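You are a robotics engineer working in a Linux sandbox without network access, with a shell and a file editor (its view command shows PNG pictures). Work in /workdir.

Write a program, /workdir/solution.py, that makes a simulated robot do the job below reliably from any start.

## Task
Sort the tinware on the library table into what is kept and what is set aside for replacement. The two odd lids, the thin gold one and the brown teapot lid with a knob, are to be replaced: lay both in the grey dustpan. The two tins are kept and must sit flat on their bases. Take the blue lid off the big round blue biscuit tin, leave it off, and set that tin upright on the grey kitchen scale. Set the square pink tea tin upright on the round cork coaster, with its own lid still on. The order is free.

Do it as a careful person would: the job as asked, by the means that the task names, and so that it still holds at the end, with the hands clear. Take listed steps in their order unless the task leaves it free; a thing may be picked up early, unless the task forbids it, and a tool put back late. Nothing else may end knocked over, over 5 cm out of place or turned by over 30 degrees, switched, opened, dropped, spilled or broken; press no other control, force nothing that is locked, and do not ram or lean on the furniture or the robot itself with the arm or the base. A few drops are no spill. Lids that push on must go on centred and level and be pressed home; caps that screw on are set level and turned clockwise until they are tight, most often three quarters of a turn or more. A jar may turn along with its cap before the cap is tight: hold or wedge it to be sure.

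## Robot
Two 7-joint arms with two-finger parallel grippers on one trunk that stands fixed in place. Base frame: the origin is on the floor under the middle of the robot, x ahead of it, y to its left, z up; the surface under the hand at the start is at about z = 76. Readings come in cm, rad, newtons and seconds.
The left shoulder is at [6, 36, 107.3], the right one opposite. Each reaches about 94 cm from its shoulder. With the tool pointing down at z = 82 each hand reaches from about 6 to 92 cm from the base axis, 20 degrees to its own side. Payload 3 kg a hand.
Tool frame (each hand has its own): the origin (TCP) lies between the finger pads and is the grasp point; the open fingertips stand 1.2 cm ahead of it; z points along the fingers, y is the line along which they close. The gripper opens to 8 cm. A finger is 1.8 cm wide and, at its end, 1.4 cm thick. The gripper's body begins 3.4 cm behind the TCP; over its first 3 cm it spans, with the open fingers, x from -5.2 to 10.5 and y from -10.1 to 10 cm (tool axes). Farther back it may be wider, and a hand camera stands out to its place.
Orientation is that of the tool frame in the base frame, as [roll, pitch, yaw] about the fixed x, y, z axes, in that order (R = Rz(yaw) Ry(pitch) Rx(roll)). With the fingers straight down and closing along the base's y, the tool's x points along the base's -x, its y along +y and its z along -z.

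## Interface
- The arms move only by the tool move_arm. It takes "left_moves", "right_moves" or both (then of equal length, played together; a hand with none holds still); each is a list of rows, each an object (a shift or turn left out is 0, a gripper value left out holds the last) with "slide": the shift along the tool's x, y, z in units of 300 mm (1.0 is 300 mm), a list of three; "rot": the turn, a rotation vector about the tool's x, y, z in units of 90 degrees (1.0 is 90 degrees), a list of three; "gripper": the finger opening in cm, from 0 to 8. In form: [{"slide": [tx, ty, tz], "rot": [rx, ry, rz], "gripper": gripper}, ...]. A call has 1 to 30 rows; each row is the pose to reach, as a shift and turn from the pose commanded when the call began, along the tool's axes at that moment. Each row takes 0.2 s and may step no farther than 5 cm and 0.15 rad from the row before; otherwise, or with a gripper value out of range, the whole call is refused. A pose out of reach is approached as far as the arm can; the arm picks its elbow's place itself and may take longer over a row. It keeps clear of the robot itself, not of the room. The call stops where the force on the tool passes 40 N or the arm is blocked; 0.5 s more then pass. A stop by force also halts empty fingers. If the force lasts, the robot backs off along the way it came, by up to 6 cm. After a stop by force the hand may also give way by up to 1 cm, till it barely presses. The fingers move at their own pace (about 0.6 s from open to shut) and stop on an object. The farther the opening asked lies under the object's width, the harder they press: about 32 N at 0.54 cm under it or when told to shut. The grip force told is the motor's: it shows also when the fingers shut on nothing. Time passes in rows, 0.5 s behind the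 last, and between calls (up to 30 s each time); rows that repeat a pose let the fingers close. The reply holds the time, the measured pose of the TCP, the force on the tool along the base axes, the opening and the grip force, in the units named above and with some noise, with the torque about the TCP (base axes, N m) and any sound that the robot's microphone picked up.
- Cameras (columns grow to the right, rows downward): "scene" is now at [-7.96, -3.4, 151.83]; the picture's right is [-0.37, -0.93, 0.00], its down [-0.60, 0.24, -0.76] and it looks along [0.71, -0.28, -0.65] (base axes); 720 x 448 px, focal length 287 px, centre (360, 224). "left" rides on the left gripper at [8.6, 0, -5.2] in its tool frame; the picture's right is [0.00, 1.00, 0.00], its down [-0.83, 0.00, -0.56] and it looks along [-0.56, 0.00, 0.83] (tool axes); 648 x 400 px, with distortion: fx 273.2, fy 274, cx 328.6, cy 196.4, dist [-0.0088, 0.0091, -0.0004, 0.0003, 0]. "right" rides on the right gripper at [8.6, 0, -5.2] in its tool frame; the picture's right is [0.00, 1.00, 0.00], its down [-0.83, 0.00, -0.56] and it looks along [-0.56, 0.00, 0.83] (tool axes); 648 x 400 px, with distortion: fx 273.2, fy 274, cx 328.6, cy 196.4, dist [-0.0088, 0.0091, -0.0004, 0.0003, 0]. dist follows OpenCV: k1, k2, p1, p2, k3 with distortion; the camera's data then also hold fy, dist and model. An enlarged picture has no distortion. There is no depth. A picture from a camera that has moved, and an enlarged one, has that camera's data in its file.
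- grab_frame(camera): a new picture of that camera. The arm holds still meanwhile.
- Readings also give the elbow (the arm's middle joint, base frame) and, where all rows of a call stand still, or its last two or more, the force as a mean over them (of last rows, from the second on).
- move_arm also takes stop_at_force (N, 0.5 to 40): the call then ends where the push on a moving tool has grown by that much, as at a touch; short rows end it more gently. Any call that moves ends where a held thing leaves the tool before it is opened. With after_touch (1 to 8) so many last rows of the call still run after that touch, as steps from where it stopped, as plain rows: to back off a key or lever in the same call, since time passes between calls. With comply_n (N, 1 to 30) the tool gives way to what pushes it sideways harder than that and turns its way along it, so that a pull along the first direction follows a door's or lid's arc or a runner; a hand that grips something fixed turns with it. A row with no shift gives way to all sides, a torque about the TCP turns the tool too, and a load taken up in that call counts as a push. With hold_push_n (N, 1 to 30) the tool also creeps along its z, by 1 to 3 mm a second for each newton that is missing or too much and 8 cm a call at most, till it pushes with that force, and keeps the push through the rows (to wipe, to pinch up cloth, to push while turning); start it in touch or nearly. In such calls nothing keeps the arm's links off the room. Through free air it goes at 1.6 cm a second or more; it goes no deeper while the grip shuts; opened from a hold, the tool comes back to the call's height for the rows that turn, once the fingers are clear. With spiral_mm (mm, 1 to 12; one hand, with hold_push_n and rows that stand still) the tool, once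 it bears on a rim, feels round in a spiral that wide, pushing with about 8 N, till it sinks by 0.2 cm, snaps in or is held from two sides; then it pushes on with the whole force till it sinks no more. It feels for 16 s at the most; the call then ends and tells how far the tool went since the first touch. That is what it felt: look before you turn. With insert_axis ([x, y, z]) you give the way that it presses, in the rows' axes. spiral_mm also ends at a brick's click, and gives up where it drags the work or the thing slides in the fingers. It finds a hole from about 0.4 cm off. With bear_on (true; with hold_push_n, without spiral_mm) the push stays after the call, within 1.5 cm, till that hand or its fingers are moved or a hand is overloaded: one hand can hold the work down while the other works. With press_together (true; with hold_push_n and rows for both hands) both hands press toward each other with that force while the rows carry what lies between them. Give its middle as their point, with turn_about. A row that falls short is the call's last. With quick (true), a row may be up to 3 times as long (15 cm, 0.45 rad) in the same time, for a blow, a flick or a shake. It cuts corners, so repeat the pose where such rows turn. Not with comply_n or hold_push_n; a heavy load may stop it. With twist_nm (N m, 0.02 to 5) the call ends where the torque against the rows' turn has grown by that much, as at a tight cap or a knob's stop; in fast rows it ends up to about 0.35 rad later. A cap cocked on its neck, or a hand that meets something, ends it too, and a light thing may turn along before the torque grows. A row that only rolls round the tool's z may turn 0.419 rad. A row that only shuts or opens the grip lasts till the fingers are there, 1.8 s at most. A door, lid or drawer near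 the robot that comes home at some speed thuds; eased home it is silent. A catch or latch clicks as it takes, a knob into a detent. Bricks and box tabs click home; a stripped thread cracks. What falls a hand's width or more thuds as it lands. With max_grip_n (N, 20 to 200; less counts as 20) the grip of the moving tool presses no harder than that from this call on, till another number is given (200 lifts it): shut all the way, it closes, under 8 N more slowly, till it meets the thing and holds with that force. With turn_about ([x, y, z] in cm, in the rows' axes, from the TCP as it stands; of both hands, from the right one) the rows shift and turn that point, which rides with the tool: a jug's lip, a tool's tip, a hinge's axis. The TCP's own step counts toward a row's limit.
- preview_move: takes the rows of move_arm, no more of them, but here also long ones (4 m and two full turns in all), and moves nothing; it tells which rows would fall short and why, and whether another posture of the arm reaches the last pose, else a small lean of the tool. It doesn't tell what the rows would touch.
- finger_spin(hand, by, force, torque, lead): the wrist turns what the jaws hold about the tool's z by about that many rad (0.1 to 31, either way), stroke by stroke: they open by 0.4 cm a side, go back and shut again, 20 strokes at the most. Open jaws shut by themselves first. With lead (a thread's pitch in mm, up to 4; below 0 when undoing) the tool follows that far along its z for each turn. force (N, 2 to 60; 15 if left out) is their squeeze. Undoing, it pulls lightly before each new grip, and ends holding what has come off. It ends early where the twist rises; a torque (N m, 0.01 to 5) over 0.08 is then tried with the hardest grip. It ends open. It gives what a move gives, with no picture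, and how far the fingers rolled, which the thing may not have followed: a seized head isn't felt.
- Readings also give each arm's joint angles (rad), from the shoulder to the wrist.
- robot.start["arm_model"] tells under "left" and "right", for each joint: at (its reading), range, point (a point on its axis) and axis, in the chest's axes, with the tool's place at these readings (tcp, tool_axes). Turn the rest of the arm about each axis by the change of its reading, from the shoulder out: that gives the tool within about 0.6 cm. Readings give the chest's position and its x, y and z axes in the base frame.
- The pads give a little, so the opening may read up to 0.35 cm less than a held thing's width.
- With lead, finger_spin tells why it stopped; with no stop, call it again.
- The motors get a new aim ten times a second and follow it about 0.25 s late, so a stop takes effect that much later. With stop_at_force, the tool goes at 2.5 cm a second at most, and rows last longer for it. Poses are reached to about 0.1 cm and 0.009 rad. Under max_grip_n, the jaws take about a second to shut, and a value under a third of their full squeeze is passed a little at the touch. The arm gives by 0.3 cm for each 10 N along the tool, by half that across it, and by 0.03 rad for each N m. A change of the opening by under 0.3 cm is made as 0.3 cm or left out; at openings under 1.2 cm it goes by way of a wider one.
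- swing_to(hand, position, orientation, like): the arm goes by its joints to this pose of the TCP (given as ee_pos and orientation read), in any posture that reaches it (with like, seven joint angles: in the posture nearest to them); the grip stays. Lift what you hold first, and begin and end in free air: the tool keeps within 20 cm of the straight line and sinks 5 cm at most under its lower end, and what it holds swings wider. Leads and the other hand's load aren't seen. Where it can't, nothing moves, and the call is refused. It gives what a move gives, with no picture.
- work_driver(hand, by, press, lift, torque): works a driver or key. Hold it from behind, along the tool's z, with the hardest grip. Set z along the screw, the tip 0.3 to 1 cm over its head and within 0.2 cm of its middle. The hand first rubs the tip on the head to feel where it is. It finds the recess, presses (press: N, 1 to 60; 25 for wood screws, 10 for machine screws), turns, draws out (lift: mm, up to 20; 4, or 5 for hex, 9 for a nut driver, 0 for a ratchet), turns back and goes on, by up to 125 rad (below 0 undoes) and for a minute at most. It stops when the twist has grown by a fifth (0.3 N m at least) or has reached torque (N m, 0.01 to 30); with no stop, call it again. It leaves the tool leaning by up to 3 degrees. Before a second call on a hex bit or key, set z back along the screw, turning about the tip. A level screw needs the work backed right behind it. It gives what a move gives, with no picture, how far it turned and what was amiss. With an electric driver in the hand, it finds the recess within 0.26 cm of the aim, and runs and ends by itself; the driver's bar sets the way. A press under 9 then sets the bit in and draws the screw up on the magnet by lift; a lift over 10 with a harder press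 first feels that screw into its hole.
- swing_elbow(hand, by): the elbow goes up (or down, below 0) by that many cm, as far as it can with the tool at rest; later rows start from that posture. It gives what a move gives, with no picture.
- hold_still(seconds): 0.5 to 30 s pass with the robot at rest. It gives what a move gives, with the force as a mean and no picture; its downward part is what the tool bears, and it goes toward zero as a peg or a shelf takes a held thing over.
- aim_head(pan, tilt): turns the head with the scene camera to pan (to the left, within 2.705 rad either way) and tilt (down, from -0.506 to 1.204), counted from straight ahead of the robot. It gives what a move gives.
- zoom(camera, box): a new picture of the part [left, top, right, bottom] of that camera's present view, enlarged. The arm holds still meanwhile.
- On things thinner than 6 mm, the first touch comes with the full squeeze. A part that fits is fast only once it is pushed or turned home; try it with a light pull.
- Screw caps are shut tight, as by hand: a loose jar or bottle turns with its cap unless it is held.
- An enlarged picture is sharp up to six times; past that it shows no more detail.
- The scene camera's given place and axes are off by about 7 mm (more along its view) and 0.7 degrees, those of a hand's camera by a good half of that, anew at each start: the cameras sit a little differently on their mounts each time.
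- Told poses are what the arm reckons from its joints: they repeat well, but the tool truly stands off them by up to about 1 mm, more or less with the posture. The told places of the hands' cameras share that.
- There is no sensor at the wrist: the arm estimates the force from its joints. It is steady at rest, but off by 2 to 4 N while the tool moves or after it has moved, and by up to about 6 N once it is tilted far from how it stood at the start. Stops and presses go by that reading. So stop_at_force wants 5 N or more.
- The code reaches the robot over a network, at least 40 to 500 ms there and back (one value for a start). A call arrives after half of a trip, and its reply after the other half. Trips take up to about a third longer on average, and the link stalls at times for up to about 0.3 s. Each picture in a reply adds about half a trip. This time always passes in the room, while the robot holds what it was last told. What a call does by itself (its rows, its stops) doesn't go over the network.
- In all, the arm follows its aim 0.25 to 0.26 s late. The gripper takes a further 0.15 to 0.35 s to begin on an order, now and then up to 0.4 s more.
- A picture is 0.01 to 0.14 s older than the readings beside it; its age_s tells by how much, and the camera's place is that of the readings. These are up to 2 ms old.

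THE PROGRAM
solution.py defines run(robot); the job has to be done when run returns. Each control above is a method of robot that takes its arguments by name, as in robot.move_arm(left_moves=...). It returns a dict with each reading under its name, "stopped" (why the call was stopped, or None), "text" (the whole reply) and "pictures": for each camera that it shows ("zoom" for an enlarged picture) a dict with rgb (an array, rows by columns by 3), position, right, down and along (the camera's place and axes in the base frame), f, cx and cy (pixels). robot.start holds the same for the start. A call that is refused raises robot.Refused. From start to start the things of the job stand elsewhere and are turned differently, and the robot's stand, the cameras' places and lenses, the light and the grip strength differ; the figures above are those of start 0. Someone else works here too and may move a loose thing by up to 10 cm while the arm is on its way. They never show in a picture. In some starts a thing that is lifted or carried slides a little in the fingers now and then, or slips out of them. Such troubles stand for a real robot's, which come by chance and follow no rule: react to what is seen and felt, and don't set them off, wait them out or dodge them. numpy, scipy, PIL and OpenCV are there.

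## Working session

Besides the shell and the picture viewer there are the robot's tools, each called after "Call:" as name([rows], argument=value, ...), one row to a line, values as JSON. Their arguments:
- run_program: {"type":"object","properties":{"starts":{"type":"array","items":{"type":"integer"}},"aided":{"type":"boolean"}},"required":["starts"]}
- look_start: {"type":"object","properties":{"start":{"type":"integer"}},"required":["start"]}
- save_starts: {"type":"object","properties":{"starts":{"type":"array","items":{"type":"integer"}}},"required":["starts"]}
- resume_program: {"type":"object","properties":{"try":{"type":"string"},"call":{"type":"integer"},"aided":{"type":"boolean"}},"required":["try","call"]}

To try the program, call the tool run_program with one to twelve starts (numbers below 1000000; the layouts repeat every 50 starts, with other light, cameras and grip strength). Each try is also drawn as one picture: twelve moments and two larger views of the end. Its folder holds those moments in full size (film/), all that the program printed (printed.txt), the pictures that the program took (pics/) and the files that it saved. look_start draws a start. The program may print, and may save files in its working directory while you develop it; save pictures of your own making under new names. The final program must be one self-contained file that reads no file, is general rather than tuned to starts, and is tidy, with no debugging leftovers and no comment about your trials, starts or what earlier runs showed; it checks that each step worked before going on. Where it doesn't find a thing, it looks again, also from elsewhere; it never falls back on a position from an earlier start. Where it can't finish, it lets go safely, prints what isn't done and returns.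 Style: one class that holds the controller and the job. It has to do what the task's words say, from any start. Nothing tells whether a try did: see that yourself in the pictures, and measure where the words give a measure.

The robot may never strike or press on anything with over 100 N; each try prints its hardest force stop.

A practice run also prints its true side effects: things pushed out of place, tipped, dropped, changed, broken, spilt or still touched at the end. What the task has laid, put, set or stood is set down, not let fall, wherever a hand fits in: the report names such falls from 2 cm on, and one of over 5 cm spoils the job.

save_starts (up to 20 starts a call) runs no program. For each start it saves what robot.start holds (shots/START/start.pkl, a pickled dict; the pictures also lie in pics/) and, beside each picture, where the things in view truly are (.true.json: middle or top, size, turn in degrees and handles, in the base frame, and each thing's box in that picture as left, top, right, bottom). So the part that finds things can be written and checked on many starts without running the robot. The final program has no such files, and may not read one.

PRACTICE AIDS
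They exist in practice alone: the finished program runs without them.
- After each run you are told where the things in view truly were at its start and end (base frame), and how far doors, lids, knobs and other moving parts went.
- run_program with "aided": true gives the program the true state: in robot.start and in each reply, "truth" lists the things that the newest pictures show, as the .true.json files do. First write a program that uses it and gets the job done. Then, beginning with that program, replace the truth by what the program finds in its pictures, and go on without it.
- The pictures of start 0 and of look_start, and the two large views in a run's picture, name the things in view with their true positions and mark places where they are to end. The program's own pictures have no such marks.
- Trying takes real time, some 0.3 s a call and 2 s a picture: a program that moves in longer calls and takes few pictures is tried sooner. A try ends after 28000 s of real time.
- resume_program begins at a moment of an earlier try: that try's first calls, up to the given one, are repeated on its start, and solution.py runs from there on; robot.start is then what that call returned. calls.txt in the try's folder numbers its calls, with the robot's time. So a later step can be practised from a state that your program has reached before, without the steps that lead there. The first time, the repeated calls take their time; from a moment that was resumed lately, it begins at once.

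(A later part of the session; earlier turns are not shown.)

Call:
run_program(starts=[52,55,58,59,60,64,66,67,107,110,111,117], aided=true)

```text
start 52: the program ran to its end; ended at 408 s after 198 calls; force stops 0; side effects: none; picture: runs/025_start52/film.png
truly, at the start (base frame, cm): wax tin lid middle [50.2, 9.0, 85.2], turned -90.0 degrees; dustpan top [42.0, -37.0, 76.5], turned -90.0 degrees; teapot lid middle [68.9, -19.7, 78.0], turned 111.0 degrees; biscuit tin middle [57.0, 10.0, 80.2], turned -90.0 degrees; kitchen scale pan top [89.8, -1.0, 77.8], turned -90.0 degrees; tea tin middle [36.5, 7.3, 81.6], turned -162.0 degrees; coaster middle [65.1, -7.2, 76.3], turned -179.0 degrees; lid middle [57.0, 10.0, 84.8], turned -90.0 degrees; lid middle [36.5, 7.3, 86.7], turned -162.0 degrees; mug middle [69.0, -36.0, 80.7], turned -70.0 degrees; dustpan middle [42.0, -33.2, 79.2], turned -90.0 degrees; teaspoon middle [59.0, -47.0, 76.7], turned -85.0 degrees; kettle lid middle [92.4, -35.6, 97.5], turned to -0.0 degrees (shut 0.0, open 82.0); mug middle [74.0, -50.0, 80.7], turned -120.0 degrees; kettle switch middle [81.7, -38.1, 79.8], turned to 0.0 degrees (shut 0.0, open 14.0)
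truly, at the end (base frame, cm): wax tin lid middle [48.1, -32.3, 79.2], turned -95.0 degrees; dustpan top [42.0, -36.9, 76.5], turned -90.0 degrees; teapot lid middle [46.8, -37.8, 79.1], turned 145.0 degrees; biscuit tin middle [88.7, 0.8, 82.0], turned -65.0 degrees; kitchen scale pan top [89.8, -1.0, 77.8], turned -90.0 degrees; tea tin middle [64.9, -7.3, 82.2], turned -166.0 degrees; coaster middle [65.1, -7.2, 76.3], turned -179.0 degrees; teaspoon middle [59.0, -47.0, 76.7], turned -85.0 degrees; dustpan middle [42.0, -33.2, 79.2], turned -90.0 degrees; book middle [66.0, -68.0, 77.5], turned -179.0 degrees; book middle [67.0, 56.0, 77.5], turned 38.0 degrees; lid middle [51.0, 34.0, 77.7], turned -92.0 degrees
truly, parts that move: kettle lid turns from 0 (shut) to 82 (open) degrees: -0 at the start, -0 to -0 on the way, -0 at the end; kettle switch turns from 0 (shut) to 14 (open) degrees: 0 at the start, 0 to 0 on the way, 0 at the end; middle table drawer slides from 0 (shut) to 281 (open) mm: 0 at the start, 0 to 0 on the way, 0 at the end; kitchen scale tare button slides from 0 (shut) to 2 (open) mm: -0 at the start, -0 to -0 on the way, -0 at the end; left table drawer slides from 0 (shut) to 281 (open) mm: 0 at the start, 0 to 0 on the way, 0 at the end; right table drawer slides from 0 (shut) to 281 (open) mm: 0 at the start, 0 to 0 on the way, 0 at the end
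Not done: the gold lid is not in its place on the dustpan

start 55: the program ran to its end; ended at 440 s after 220 calls; force stops 0; side effects: none; picture: runs/025_start55/film.png
truly, at the start (base frame, cm): wax tin lid middle [45.2, 19.0, 85.2], turned -90.0 degrees; dustpan top [36.5, -24.1, 76.5], turned -93.0 degrees; teapot lid middle [60.7, -12.0, 78.0], turned 19.0 degrees; biscuit tin middle [52.0, 20.0, 80.2], turned -90.0 degrees; kitchen scale pan top [84.8, 9.0, 77.8], turned -90.0 degrees; tea tin middle [32.9, 14.3, 81.6], turned 27.0 degrees; coaster middle [60.6, -0.1, 76.3], turned 93.0 degrees; lid middle [52.0, 20.0, 84.8], turned -90.0 degrees; mug middle [64.0, -26.0, 80.7], turned -70.0 degrees; lid middle [32.9, 14.3, 86.7], turned 27.0 degrees; dustpan middle [36.6, -20.3, 79.2], turned -93.0 degrees; kettle lid middle [87.4, -25.6, 97.5], turned to -0.0 degrees (shut 0.0, open 82.0); milk jug middle [80.0, -11.0, 81.0], turned 90.0 degrees; kettle switch middle [76.7, -28.1, 79.8], turned to 0.0 degrees (shut 0.0, open 14.0); teaspoon middle [54.0, -37.0, 76.7], turned -85.0 degrees; kitchen scale tare button middle [74.4, 3.5, 77.9], slid to -0.0 (shut 0.0, open 0.2)
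truly, at the end (base frame, cm): wax tin lid middle [29.9, -27.0, 76.8], turned 98.0 degrees; dustpan top [36.5, -24.1, 76.5], turned -93.0 degrees; teapot lid middle [41.3, -24.5, 78.4], turned 64.0 degrees; biscuit tin middle [84.9, 9.1, 82.0], turned -66.0 degrees; tea tin middle [60.4, -0.4, 82.2], turned 30.0 degrees; coaster middle [60.6, -0.1, 76.3], turned 93.0 degrees; lid middle [45.8, 43.9, 77.7], turned -89.0 degrees; water jug middle [63.0, -79.0, 86.5], turned 70.0 degrees; book middle [61.0, -58.0, 77.5], turned -179.0 degrees; book middle [62.0, 66.0, 77.5], turned 38.0 degrees; teaspoon middle [54.0, -37.0, 76.7], turned -85.0 degrees
truly, parts that move: kettle lid turns from 0 (shut) to 82 (open) degrees: -0 at the start, -0 to -0 on the way, -0 at the end; kettle switch turns from 0 (shut) to 14 (open) degrees: 0 at the start, 0 to 0 on the way, 0 at the end; kitchen scale tare button slides from 0 (shut) to 2 (open) mm: -0 at the start, -0 to -0 on the way, -0 at the end; middle table drawer slides from 0 (shut) to 281 (open) mm: 0 at the start, 0 to 0 on the way, 0 at the end; left table drawer slides from 0 (shut) to 281 (open) mm: 0 at the start, 0 to 0 on the way, 0 at the end; right table drawer slides from 0 (shut) to 281 (open) mm: 0 at the start, 0 to 0 on the way, 0 at the end
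The tinware is sorted.

start 58: the program ran to its end; ended at 320 s after 161 calls; force stops 0; side effects: none; picture: runs/025_start58/film.png
truly, at the start (base frame, cm): wax tin lid middle [50.2, 19.0, 85.2], turned -90.0 degrees; dustpan top [42.0, -27.0, 76.5], turned -90.0 degrees; teapot lid middle [68.1, -12.3, 78.0], turned 96.0 degrees; biscuit tin middle [57.0, 20.0, 80.2], turned -90.0 degrees; kitchen scale pan top [89.8, 9.0, 77.8], turned -90.0 degrees; tea tin middle [33.1, 1.9, 81.6], turned -174.0 degrees; coaster middle [65.0, 1.8, 76.3], turned 2.0 degrees; lid middle [57.0, 20.0, 84.8], turned -90.0 degrees; mug middle [69.0, -26.0, 80.7], turned -70.0 degrees; mug middle [74.0, -40.0, 80.7], turned -120.0 degrees; kettle lid middle [92.4, -25.6, 97.5], turned to -0.0 degrees (shut 0.0, open 82.0); teaspoon middle [59.0, -37.0, 76.7], turned -85.0 degrees; kettle switch middle [81.7, -28.1, 79.8], turned to 0.0 degrees (shut 0.0, open 14.0); lid middle [33.1, 1.9, 86.7], turned -174.0 degrees; dustpan middle [42.0, -23.2, 79.2], turned -90.0 degrees; kettle middle [91.6, -28.3, 87.4], turned -105.0 degrees
truly, at the end (base frame, cm): wax tin lid middle [46.9, -27.5, 76.8], turned -96.0 degrees; dustpan top [42.0, -27.0, 76.5], turned -90.0 degrees; teapot lid middle [35.4, -30.4, 78.4], turned 41.0 degrees; biscuit tin middle [89.9, 9.5, 82.0], turned -95.0 degrees; tea tin middle [64.6, 1.7, 82.2], turned -165.0 degrees; coaster middle [65.0, 1.8, 76.3], turned 2.0 degrees; lid middle [51.0, 44.1, 77.7], turned -91.0 degrees; water jug middle [68.0, -79.0, 86.5], turned 70.0 degrees; book middle [66.0, -58.0, 77.5], turned -179.0 degrees; book middle [67.0, 66.0, 77.5], turned 38.0 degrees
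truly, parts that move: kettle lid turns from 0 (shut) to 82 (open) degrees: -0 at the start, -0 to -0 on the way, -0 at the end; kettle switch turns from 0 (shut) to 14 (open) degrees: 0 at the start, 0 to 0 on the way, 0 at the end; middle table drawer slides from 0 (shut) to 281 (open) mm: 0 at the start, 0 to 0 on the way, 0 at the end; kitchen scale tare button slides from 0 (shut) to 2 (open) mm: -0 at the start, -0 to -0 on the way, -0 at the end; right table drawer slides from 0 (shut) to 281 (open) mm: 0 at the start, 0 to 0 on the way, 0 at the end; left table drawer slides from 0 (shut) to 281 (open) mm: 0 at the start, 0 to 0 on the way, 0 at the end
The tinware is sorted.

start 59: the program ran to its end; ended at 350 s after 155 calls; force stops 0; side effects: none; picture: runs/025_start59/film.png
truly, at the start (base frame, cm): wax tin lid middle [45.2, 14.0, 85.2], turned -90.0 degrees; dustpan top [37.0, -32.0, 76.5], turned -90.0 degrees; teapot lid middle [58.0, -17.0, 78.0], turned -90.0 degrees; biscuit tin middle [52.0, 15.0, 80.2], turned -90.0 degrees; kitchen scale pan top [84.8, 4.0, 77.8], turned -90.0 degrees; tea tin middle [45.2, -3.0, 81.6], turned 24.0 degrees; coaster middle [59.2, -6.1, 76.3], turned -180.0 degrees; lid middle [45.2, -3.0, 86.7], turned 24.0 degrees; lid middle [52.0, 15.0, 84.8], turned -90.0 degrees; mug middle [64.0, -31.0, 80.7], turned -70.0 degrees; dustpan middle [37.0, -28.2, 79.2], turned -90.0 degrees; kettle lid middle [87.4, -30.6, 97.5], turned to -0.0 degrees (shut 0.0, open 82.0); milk jug middle [80.0, -16.0, 81.0], turned 90.0 degrees; kettle switch middle [76.7, -33.1, 79.8], turned to 0.0 degrees (shut 0.0, open 14.0); kitchen scale tare button middle [74.4, -1.5, 77.9], slid to -0.0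 (shut 0.0, open 0.2); teaspoon middle [54.0, -42.0, 76.7], turned -85.0 degrees
truly, at the end (base frame, cm): wax tin lid middle [42.1, -32.4, 76.8], turned -91.0 degrees; dustpan top [37.0, -32.0, 76.5], turned -90.0 degrees; teapot lid middle [31.9, -32.3, 78.4], turned -75.0 degrees; biscuit tin middle [85.0, 4.6, 82.0], turned -86.0 degrees; tea tin middle [58.9, -6.1, 82.2], turned 29.0 degrees; coaster middle [59.2, -6.1, 76.3], turned 180.0 degrees; book middle [61.0, -63.0, 77.5], turned -179.0 degrees; book middle [62.0, 61.0, 77.5], turned 38.0 degrees; lid middle [46.1, 39.1, 77.7], turned -90.0 degrees; teaspoon middle [54.0, -42.0, 76.7], turned -85.0 degrees; water jug middle [63.0, -84.0, 86.5], turned 70.0 degrees; dustpan middle [37.0, -28.2, 79.2], turned -90.0 degrees; right table drawer middle [41.1, -58.3, 65.3], slid to 0.0 (shut 0.0, open 28.1)
truly, parts that move: kettle lid turns from 0 (shut) to 82 (open) degrees: -0 at the start, -0 to -0 on the way, -0 at the end; kettle switch turns from 0 (shut) to 14 (open) degrees: 0 at the start, 0 to 0 on the way, 0 at the end; kitchen scale tare button slides from 0 (shut) to 2 (open) mm: -0 at the start, -0 to -0 on the way, -0 at the end; middle table drawer slides from 0 (shut) to 281 (open) mm: 0 at the start, 0 to 0 on the way, 0 at the end; right table drawer slides from 0 (shut) to 281 (open) mm: 0 at the start, 0 to 0 on the way, 0 at the end; left table drawer slides from 0 (shut) to 281 (open) mm: 0 at the start, 0 to 0 on the way, 0 at the end
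The tinware is sorted.

start 60: the program ran to its end; ended at 731 s after 365 calls; force stops 0; side effects: wax lid was dropped, not set down; wax tin lid was let fall 9 cm into its place; teapot lid was let fall 3 cm into its place; picture: runs/025_start60/film.png
truly, at the start (base frame, cm): wax tin lid middle [45.2, 14.0, 85.2], turned -90.0 degrees; dustpan top [37.0, -32.0, 76.5], turned -90.0 degrees; teapot lid middle [55.5, -17.9, 78.0], turned -9.0 degrees; biscuit tin middle [52.0, 15.0, 80.2], turned -90.0 degrees; kitchen scale pan top [84.8, 4.0, 77.8], turned -90.0 degrees; tea tin middle [28.9, -3.1, 81.6], turned 118.0 degrees; coaster middle [60.2, -5.2, 76.3], turned 82.0 degrees; mug middle [64.0, -31.0, 80.7], turned -70.0 degrees; lid middle [52.0, 15.0, 84.8], turned -90.0 degrees; kettle lid middle [87.4, -30.6, 97.5], turned to -0.0 degrees (shut 0.0, open 82.0); milk jug middle [80.0, -16.0, 81.0], turned 90.0 degrees; kettle switch middle [76.7, -33.1, 79.8], turned to 0.0 degrees (shut 0.0, open 14.0); kettle middle [86.6, -33.3, 87.4], turned -105.0 degrees; mug middle [69.0, -45.0, 80.7], turned -120.0 degrees; kitchen scale tare button middle [74.4, -1.5, 77.9], slid to -0.0 (shut 0.0, open 0.2); teaspoon middle [54.0, -42.0, 76.7], turned -85.0 degrees
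truly, at the end (base frame, cm): wax tin lid middle [36.4, 6.2, 76.4], turned -32.0 degrees; dustpan top [37.0, -32.7, 76.5], turned -90.0 degrees; teapot lid middle [51.6, -23.4, 80.4], turned -41.0 degrees; biscuit tin middle [85.1, 4.1, 82.0], turned -86.0 degrees; tea tin middle [60.0, -5.2, 82.2], turned 120.0 degrees; coaster middle [60.2, -5.2, 76.3], turned 82.0 degrees; book middle [61.0, -63.0, 77.5], turned -179.0 degrees; book middle [62.0, 61.0, 77.5], turned 38.0 degrees; lid middle [46.0, 39.0, 77.7], turned -91.0 degrees; teaspoon middle [54.0, -42.0, 76.7], turned -85.0 degrees; water jug middle [63.0, -84.0, 86.5], turned 70.0 degrees; dustpan middle [37.0, -28.9, 79.2], turned -90.0 degrees
truly, parts that move: kettle lid turns from 0 (shut) to 82 (open) degrees: -0 at the start, -0 to -0 on the way, -0 at the end; kettle switch turns from 0 (shut) to 14 (open) degrees: 0 at the start, 0 to 0 on the way, 0 at the end; kitchen scale tare button slides from 0 (shut) to 2 (open) mm: -0 at the start, -0 to -0 on the way, -0 at the end; right table drawer slides from 0 (shut) to 281 (open) mm: 0 at the start, 0 to 0 on the way, 0 at the end; middle table drawer slides from 0 (shut) to 281 (open) mm: 0 at the start, 0 to 0 on the way, 0 at the end; left table drawer slides from 0 (shut) to 281 (open) mm: 0 at the start, 0 to 0 on the way, 0 at the end
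Not done: the gold lid is not in its place on the dustpan; the teapot lid is not in its place on the dustpan

start 64: the program ran to its end; ended at 337 s after 155 calls; force stops 0; side effects: none; picture: runs/025_start64/film.png
truly, at the start (base frame, cm): wax tin lid middle [45.2, 9.0, 85.2], turned -90.0 degrees; dustpan top [37.0, -37.0, 76.5], turned -90.0 degrees; teapot lid middle [64.7, -21.9, 78.0], turned 95.0 degrees; biscuit tin middle [52.0, 10.0, 80.2], turned -90.0 degrees; kitchen scale pan top [84.8, -1.0, 77.8], turned -90.0 degrees; tea tin middle [34.4, -4.4, 81.6], turned -107.0 degrees; coaster middle [57.0, -9.0, 76.3], turned 76.0 degrees; lid middle [52.0, 10.0, 84.8], turned -90.0 degrees; mug middle [64.0, -36.0, 80.7], turned -70.0 degrees; lid middle [34.4, -4.4, 86.7], turned -107.0 degrees; dustpan middle [37.0, -33.2, 79.2], turned -90.0 degrees; milk jug middle [80.0, -21.0, 81.0], turned 90.0 degrees; kettle lid middle [87.4, -35.6, 97.5], turned to -0.0 degrees (shut 0.0, open 82.0); kettle switch middle [76.7, -38.1, 79.8], turned to 0.0 degrees (shut 0.0, open 14.0); teaspoon middle [54.0, -47.0, 76.7], turned -85.0 degrees; kitchen scale tare button middle [74.4, -6.5, 77.9], slid to -0.0 (shut 0.0, open 0.2)
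truly, at the end (base frame, cm): wax tin lid middle [42.1, -36.7, 76.8], turned -90.0 degrees; dustpan top [37.0, -37.0, 76.5], turned -90.0 degrees; teapot lid middle [32.1, -37.7, 78.4], turned 20.0 degrees; biscuit tin middle [85.2, -0.4, 82.0], turned -58.0 degrees; tea tin middle [57.1, -9.2, 82.2], turned -106.0 degrees; coaster middle [57.0, -9.0, 76.3], turned 76.0 degrees; teaspoon middle [54.0, -47.0, 76.7], turned -85.0 degrees; book middle [61.0, -68.0, 77.5], turned -179.0 degrees; book middle [62.0, 56.0, 77.5], turned 38.0 degrees; dustpan middle [37.0, -33.2, 79.2], turned -90.0 degrees; lid middle [45.9, 34.0, 77.7], turned -91.0 degrees; right table drawer middle [41.1, -63.3, 65.3], slid to 0.0 (shut 0.0, open 28.1)
truly, parts that move: kettle lid turns from 0 (shut) to 82 (open) degrees: -0 at the start, -0 to -0 on the way, -0 at the end; kettle switch turns from 0 (shut) to 14 (open) degrees: 0 at the start, 0 to 0 on the way, 0 at the end; kitchen scale tare button slides from 0 (shut) to 2 (open) mm: -0 at the start, -0 to -0 on the way, -0 at the end; right table drawer slides from 0 (shut) to 281 (open) mm: 0 at the start, 0 to 0 on the way, 0 at the end; middle table drawer slides from 0 (shut) to 281 (open) mm: 0 at the start, 0 to 0 on the way, 0 at the end; left table drawer slides from 0 (shut) to 281 (open) mm: 0 at the start, 0 to 0 on the way, 0 at the end
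The tinware is sorted.

start 66: the program ran to its end; ended at 343 s after 182 calls; force stops 1, the hardest at 58 N; side effects: scale was pushed out of place; picture: runs/025_start66/film.png
truly, at the start (base frame, cm): wax tin lid middle [50.2, 9.0, 85.2], turned -90.0 degrees; dustpan top [39.4, -33.9, 76.5], turned 91.0 degrees; teapot lid middle [66.9, -20.6, 78.0], turned -166.0 degrees; biscuit tin middle [57.0, 10.0, 80.2], turned -90.0 degrees; kitchen scale pan top [89.8, -1.0, 77.8], turned -90.0 degrees; tea tin middle [37.7, -8.6, 81.6], turned -100.0 degrees; coaster middle [65.5, -7.3, 76.3], turned 180.0 degrees; lid middle [57.0, 10.0, 84.8], turned -90.0 degrees; mug middle [69.0, -36.0, 80.7], turned -70.0 degrees; dustpan middle [39.5, -37.7, 79.2], turned 91.0 degrees; teaspoon middle [59.0, -47.0, 76.7], turned -85.0 degrees; lid middle [37.7, -8.6, 86.7], turned -100.0 degrees; mug middle [74.0, -50.0, 80.7], turned -120.0 degrees; kettle switch middle [81.7, -38.1, 79.8], turned to 0.0 degrees (shut 0.0, open 14.0); kettle lid middle [92.4, -35.6, 97.5], turned to -0.0 degrees (shut 0.0, open 82.0); milk jug middle [85.0, -21.0, 81.0], turned 90.0 degrees
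truly, at the end (base frame, cm): wax tin lid middle [33.9, -33.3, 76.8], turned -109.0 degrees; dustpan top [39.4, -33.9, 76.5], turned 91.0 degrees; teapot lid middle [44.4, -33.3, 78.4], turned -135.0 degrees; biscuit tin middle [65.4, 8.2, 80.2], turned -98.0 degrees; kitchen scale pan top [100.0, -3.8, 77.8], turned -101.0 degrees; tea tin middle [65.5, -7.6, 82.2], turned -105.0 degrees; coaster middle [65.5, -7.3, 76.3], turned 180.0 degrees; teaspoon middle [59.0, -47.0, 76.7], turned -85.0 degrees; dustpan middle [39.5, -37.7, 79.2], turned 91.0 degrees; book middle [66.0, -68.0, 77.5], turned -179.0 degrees; book middle [67.0, 56.0, 77.5], turned 38.0 degrees; lid middle [50.9, 33.9, 77.7], turned -90.0 degrees
truly, parts that move: kettle switch turns from 0 (shut) to 14 (open) degrees: 0 at the start, 0 to 0 on the way, 0 at the end; kettle lid turns from 0 (shut) to 82 (open) degrees: -0 at the start, -0 to -0 on the way, -0 at the end; middle table drawer slides from 0 (shut) to 281 (open) mm: 0 at the start, 0 to 0 on the way, 0 at the end; kitchen scale tare button slides from 0 (shut) to 2 (open) mm: -0 at the start, -0 to -0 on the way, -0 at the end; left table drawer slides from 0 (shut) to 281 (open) mm: 0 at the start, 0 to 0 on the way, 0 at the end; right table drawer slides from 0 (shut) to 281 (open) mm: 0 at the start, 0 to 0 on the way, 0 at the end
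Not done: the biscuit tin is not in its place on the scale

start 67: the program ran to its end; ended at 313 s after 157 calls; force stops 0; side effects: none; picture: runs/025_start67/film.png
truly, at the start (base frame, cm): wax tin lid middle [50.2, 9.0, 85.2], turned -90.0 degrees; dustpan top [42.0, -37.0, 76.5], turned -90.0 degrees; teapot lid middle [67.9, -20.9, 78.0], turned 17.0 degrees; biscuit tin middle [57.0, 10.0, 80.2], turned -90.0 degrees; kitchen scale pan top [89.8, -1.0, 77.8], turned -90.0 degrees; tea tin middle [49.5, -9.6, 81.6], turned -179.0 degrees; coaster middle [67.0, -9.0, 76.3], turned -90.0 degrees; lid middle [57.0, 10.0, 84.8], turned -90.0 degrees; lid middle [49.5, -9.6, 86.7], turned -179.0 degrees; mug middle [69.0, -36.0, 80.7], turned -70.0 degrees; dustpan middle [42.0, -33.2, 79.2], turned -90.0 degrees; teaspoon middle [59.0, -47.0, 76.7], turned -85.0 degrees; kettle lid middle [92.4, -35.6, 97.5], turned to -0.0 degrees (shut 0.0, open 82.0); mug middle [74.0, -50.0, 80.7], turned -120.0 degrees; kettle switch middle [81.7, -38.1, 79.8], turned to 0.0 degrees (shut 0.0, open 14.0); milk jug middle [85.0, -21.0, 81.0], turned 90.0 degrees
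truly, at the end (base frame, cm): wax tin lid middle [46.8, -37.7, 76.8], turned -91.0 degrees; dustpan top [42.0, -37.0, 76.5], turned -90.0 degrees; teapot lid middle [36.9, -37.6, 78.4], turned 167.0 degrees; biscuit tin middle [88.6, 0.7, 82.0], turned -94.0 degrees; tea tin middle [66.8, -9.1, 82.2], turned 180.0 degrees; coaster middle [67.0, -9.0, 76.3], turned -90.0 degrees; teaspoon middle [59.0, -47.0, 76.7], turned -85.0 degrees; dustpan middle [42.0, -33.2, 79.2], turned -90.0 degrees; book middle [66.0, -68.0, 77.5], turned -179.0 degrees; book middle [67.0, 56.0, 77.5], turned 38.0 degrees; lid middle [50.8, 34.1, 77.7], turned -91.0 degrees
truly, parts that move: kettle lid turns from 0 (shut) to 82 (open) degrees: -0 at the start, -0 to -0 on the way, -0 at the end; kettle switch turns from 0 (shut) to 14 (open) degrees: 0 at the start, 0 to 0 on the way, 0 at the end; middle table drawer slides from 0 (shut) to 281 (open) mm: 0 at the start, 0 to 0 on the way, 0 at the end; kitchen scale tare button slides from 0 (shut) to 2 (open) mm: -0 at the start, -0 to -0 on the way, -0 at the end; left table drawer slides from 0 (shut) to 281 (open) mm: 0 at the start, 0 to 0 on the way, 0 at the end; right table drawer slides from 0 (shut) to 281 (open) mm: 0 at the start, 0 to 0 on the way, 0 at the end
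The tinware is sorted.

start 107: the program ran to its end; ended at 355 s after 155 calls; force stops 0; side effects: none; picture: runs/025_start107/film.png
truly, at the start (base frame, cm): wax tin lid middle [50.2, 9.0, 85.2], turned -90.0 degrees; dustpan top [42.0, -40.6, 76.5], turned -86.0 degrees; teapot lid middle [64.5, -20.8, 78.0], turned -175.0 degrees; biscuit tin middle [57.0, 10.0, 80.2], turned -90.0 degrees; kitchen scale pan top [89.8, -1.0, 77.8], turned -90.0 degrees; tea tin middle [38.3, -3.4, 81.6], turned -128.0 degrees; coaster middle [67.0, -9.0, 76.3], turned -90.0 degrees; lid middle [57.0, 10.0, 84.8], turned -90.0 degrees; mug middle [69.0, -36.0, 80.7], turned -70.0 degrees; dustpan middle [41.8, -36.8, 79.2], turned -86.0 degrees; teaspoon middle [59.0, -47.0, 76.7], turned -85.0 degrees; mug middle [74.0, -50.0, 80.7], turned -120.0 degrees; lid middle [38.3, -3.4, 86.7], turned -128.0 degrees; kettle switch middle [81.7, -38.1, 79.8], turned to 0.0 degrees (shut 0.0, open 14.0); kettle lid middle [92.4, -35.6, 97.5], turned to -0.0 degrees (shut 0.0, open 82.0); milk jug middle [85.0, -21.0, 81.0], turned 90.0 degrees
truly, at the end (base frame, cm): wax tin lid middle [47.1, -39.8, 76.8], turned -91.0 degrees; dustpan top [42.0, -40.6, 76.5], turned -86.0 degrees; teapot lid middle [37.2, -41.7, 78.4], turned -155.0 degrees; biscuit tin middle [88.4, 0.7, 82.0], turned -94.0 degrees; tea tin middle [66.8, -9.1, 82.2], turned -135.0 degrees; coaster middle [67.0, -9.0, 76.3], turned -90.0 degrees; dustpan middle [41.8, -36.8, 79.2], turned -86.0 degrees; teaspoon middle [59.0, -47.0, 76.7], turned -85.0 degrees; book middle [66.0, -68.0, 77.5], turned -179.0 degrees; book middle [67.0, 56.0, 77.5], turned 38.0 degrees; lid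 middle [50.8, 34.1, 77.7], turned -90.0 degrees
truly, parts that move: kettle switch turns from 0 (shut) to 14 (open) degrees: 0 at the start, 0 to 0 on the way, 0 at the end; kettle lid turns from 0 (shut) to 82 (open) degrees: -0 at the start, -0 to -0 on the way, -0 at the end; middle table drawer slides from 0 (shut) to 281 (open) mm: 0 at the start, 0 to 0 on the way, 0 at the end; kitchen scale tare button slides from 0 (shut) to 2 (open) mm: -0 at the start, -0 to -0 on the way, -0 at the end; left table drawer slides from 0 (shut) to 281 (open) mm: 0 at the start, 0 to 0 on the way, 0 at the end; right table drawer slides from 0 (shut) to 281 (open) mm: 0 at the start, 0 to 0 on the way, 0 at the end
The tinware is sorted.

start 110: the program ran to its end; ended at 304 s after 158 calls; force stops 0; side effects: none; picture: runs/025_start110/film.png
truly, at the start (base frame, cm): wax tin lid middle [45.2, 14.0, 85.2], turned -90.0 degrees; dustpan top [37.0, -32.0, 76.5], turned -90.0 degrees; teapot lid middle [55.5, -17.9, 78.0], turned -9.0 degrees; biscuit tin middle [52.0, 15.0, 80.2], turned -90.0 degrees; kitchen scale pan top [84.8, 4.0, 77.8], turned -90.0 degrees; tea tin middle [28.9, -3.1, 81.6], turned 118.0 degrees; coaster middle [60.2, -5.2, 76.3], turned 82.0 degrees; lid middle [52.0, 15.0, 84.8], turned -90.0 degrees; mug middle [64.0, -31.0, 80.7], turned -70.0 degrees; kettle lid middle [87.4, -30.6, 97.5], turned to -0.0 degrees (shut 0.0, open 82.0); mug middle [69.0, -45.0, 80.7], turned -120.0 degrees; kettle switch middle [76.7, -33.1, 79.8], turned to 0.0 degrees (shut 0.0, open 14.0); teaspoon middle [54.0, -42.0, 76.7], turned -85.0 degrees; kettle middle [86.6, -33.3, 87.4], turned -105.0 degrees; dustpan middle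 [37.0, -28.2, 79.2], turned -90.0 degrees; kitchen scale tare button middle [74.4, -1.5, 77.9], slid to -0.0 (shut 0.0, open 0.2)
truly, at the end (base frame, cm): wax tin lid middle [42.2, -32.6, 76.8], turned -106.0 degrees; dustpan top [37.0, -32.0, 76.5], turned -90.0 degrees; teapot lid middle [32.1, -32.5, 78.4], turned -9.0 degrees; biscuit tin middle [85.2, 4.4, 82.0], turned -85.0 degrees; tea tin middle [60.3, -5.3, 82.2], turned 119.0 degrees; coaster middle [60.2, -5.2, 76.3], turned 82.0 degrees; book middle [61.0, -63.0, 77.5], turned -179.0 degrees; lid middle [46.1, 39.0, 77.7], turned -90.0 degrees; book middle [62.0, 61.0, 77.5], turned 38.0 degrees; teaspoon middle [54.0, -42.0, 76.7], turned -85.0 degrees; water jug middle [63.0, -84.0, 86.5], turned 70.0 degrees; dustpan middle [37.0, -28.2, 79.2], turned -90.0 degrees; right table drawer middle [41.1, -58.3, 65.3], slid to 0.0 (shut 0.0, open 28.1)
truly, parts that move: kettle lid turns from 0 (shut) to 82 (open) degrees: -0 at the start, -0 to -0 on the way, -0 at the end; kettle switch turns from 0 (shut) to 14 (open) degrees: 0 at the start, 0 to 0 on the way, 0 at the end; kitchen scale tare button slides from 0 (shut) to 2 (open) mm: -0 at the start, -0 to -0 on the way, -0 at the end; right table drawer slides from 0 (shut) to 281 (open) mm: 0 at the start, 0 to 0 on the way, 0 at the end; middle table drawer slides from 0 (shut) to 281 (open) mm: 0 at the start, 0 to 0 on the way, 0 at the end; left table drawer slides from 0 (shut) to 281 (open) mm: 0 at the start, 0 to 0 on the way, 0 at the end
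The tinware is sorted.

start 111: the program ran to its end; ended at 370 s after 174 calls; force stops 0; side effects: none; picture: runs/025_start111/film.png
truly, at the start (base frame, cm): wax tin lid middle [45.2, 14.0, 85.2], turned -90.0 degrees; dustpan top [36.1, -31.7, 76.5], turned 95.0 degrees; teapot lid middle [58.0, -17.0, 78.0], turned -90.0 degrees; biscuit tin middle [52.0, 15.0, 80.2], turned -90.0 degrees; kitchen scale pan top [84.8, 4.0, 77.8], turned -90.0 degrees; tea tin middle [33.3, -2.1, 81.6], turned -138.0 degrees; coaster middle [59.6, -2.9, 76.3], turned 93.0 degrees; mug middle [64.0, -31.0, 80.7], turned -70.0 degrees; lid middle [52.0, 15.0, 84.8], turned -90.0 degrees; kettle lid middle [87.4, -30.6, 97.5], turned to -0.0 degrees (shut 0.0, open 82.0); kettle switch middle [76.7, -33.1, 79.8], turned to 0.0 degrees (shut 0.0, open 14.0); mug middle [69.0, -45.0, 80.7], turned -120.0 degrees; teaspoon middle [54.0, -42.0, 76.7], turned -85.0 degrees; milk jug middle [80.0, -16.0, 81.0], turned 90.0 degrees; kettle middle [86.6, -33.3, 87.4], turned -105.0 degrees; dustpan middle [36.4, -35.5, 79.2], turned 95.0 degrees
truly, at the end (base frame, cm): wax tin lid middle [31.0, -31.7, 76.8], turned -105.0 degrees; dustpan top [36.1, -31.7, 76.5], turned 95.0 degrees; teapot lid middle [41.0, -30.8, 78.4], turned -90.0 degrees; biscuit tin middle [85.1, 4.3, 82.0], turned -85.0 degrees; tea tin middle [59.6, -2.9, 82.2], turned -135.0 degrees; coaster middle [59.6, -2.9, 76.3], turned 93.0 degrees; book middle [61.0, -63.0, 77.5], turned -179.0 degrees; book middle [62.0, 61.0, 77.5], turned 38.0 degrees; lid middle [45.9, 39.0, 77.7], turned -90.0 degrees; teaspoon middle [54.0, -42.0, 76.7], turned -85.0 degrees; water jug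 middle [63.0, -84.0, 86.5], turned 70.0 degrees; dustpan middle [36.4, -35.5, 79.2], turned 95.0 degrees; right table drawer middle [41.1, -58.3, 65.3], slid to 0.0 (shut 0.0, open 28.1)
truly, parts that move: kettle lid turns from 0 (shut) to 82 (open) degrees: -0 at the start, -0 to -0 on the way, -0 at the end; kettle switch turns from 0 (shut) to 14 (open) degrees: 0 at the start, 0 to 0 on the way, 0 at the end; right table drawer slides from 0 (shut) to 281 (open) mm: 0 at the start, 0 to 0 on the way, 0 at the end; kitchen scale tare button slides from 0 (shut) to 2 (open) mm: -0 at the start, -0 to -0 on the way, -0 at the end; middle table drawer slides from 0 (shut) to 281 (open) mm: 0 at the start, 0 to 0 on the way, 0 at the end; left table drawer slides from 0 (shut) to 281 (open) mm: 0 at the start, 0 to 0 on the way, 0 at the end; desk lamp switch slides from 0 (shut) to 2 (open) mm: -0 at the start, -0 to -0 on the way, -0 at the end
The tinware is sorted.

start 117: the program ran to its end; ended at 350 s after 171 calls; force stops 0; side effects: none; picture: runs/025_start117/film.png
truly, at the start (base frame, cm): wax tin lid middle [50.2, 9.0, 85.2], turned -90.0 degrees; dustpan top [42.0, -37.0, 76.5], turned -90.0 degrees; teapot lid middle [67.9, -20.9, 78.0], turned 17.0 degrees; biscuit tin middle [57.0, 10.0, 80.2], turned -90.0 degrees; kitchen scale pan top [89.8, -1.0, 77.8], turned -90.0 degrees; tea tin middle [49.5, -9.6, 81.6], turned -179.0 degrees; coaster middle [67.0, -9.0, 76.3], turned -90.0 degrees; lid middle [49.5, -9.6, 86.7], turned -179.0 degrees; lid middle [57.0, 10.0, 84.8], turned -90.0 degrees; dustpan middle [42.0, -33.2, 79.2], turned -90.0 degrees; mug middle [69.0, -36.0, 80.7], turned -70.0 degrees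; teaspoon middle [59.0, -47.0, 76.7], turned -85.0 degrees; mug middle [74.0, -50.0, 80.7], turned -120.0 degrees; kettle switch middle [81.7, -38.1, 79.8], turned to 0.0 degrees (shut 0.0, open 14.0); middle table drawer middle [46.1, -10.0, 65.3], slid to 0.0 (shut 0.0, open 28.1); milk jug middle [85.0, -21.0, 81.0], turned 90.0 degrees
truly, at the end (base frame, cm): wax tin lid middle [47.0, -37.6, 76.8], turned -91.0 degrees; dustpan top [42.0, -37.0, 76.5], turned -90.0 degrees; teapot lid middle [37.0, -37.5, 78.4], turned 165.0 degrees; biscuit tin middle [88.6, 0.7, 82.0], turned -94.0 degrees; tea tin middle [66.6, -9.0, 82.2], turned 180.0 degrees; coaster middle [67.0, -9.0, 76.3], turned -90.0 degrees; dustpan middle [42.0, -33.2, 79.2], turned -90.0 degrees; teaspoon middle [59.0, -47.0, 76.7], turned -85.0 degrees; book middle [66.0, -68.0, 77.5], turned -179.0 degrees; book middle [67.0, 56.0, 77.5], turned 38.0 degrees; lid middle [51.0, 34.0, 77.7], turned -90.0 degrees
truly, parts that move: kettle switch turns from 0 (shut) to 14 (open) degrees: 0 at the start, 0 to 0 on the way, 0 at the end; middle table drawer slides from 0 (shut) to 281 (open) mm: 0 at the start, 0 to 0 on the way, 0 at the end; kitchen scale tare button slides from 0 (shut) to 2 (open) mm: -0 at the start, -0 to -0 on the way, -0 at the end; left table drawer slides from 0 (shut) to 281 (open) mm: 0 at the start, 0 to 0 on the way, 0 at the end; right table drawer slides from 0 (shut) to 281 (open) mm: 0 at the start, 0 to 0 on the way, 0 at the end; kettle lid turns from 0 (shut) to 82 (open) degrees: -0 at the start, -0 to -0 on the way, -0 at the end
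The tinware is sorted.
```

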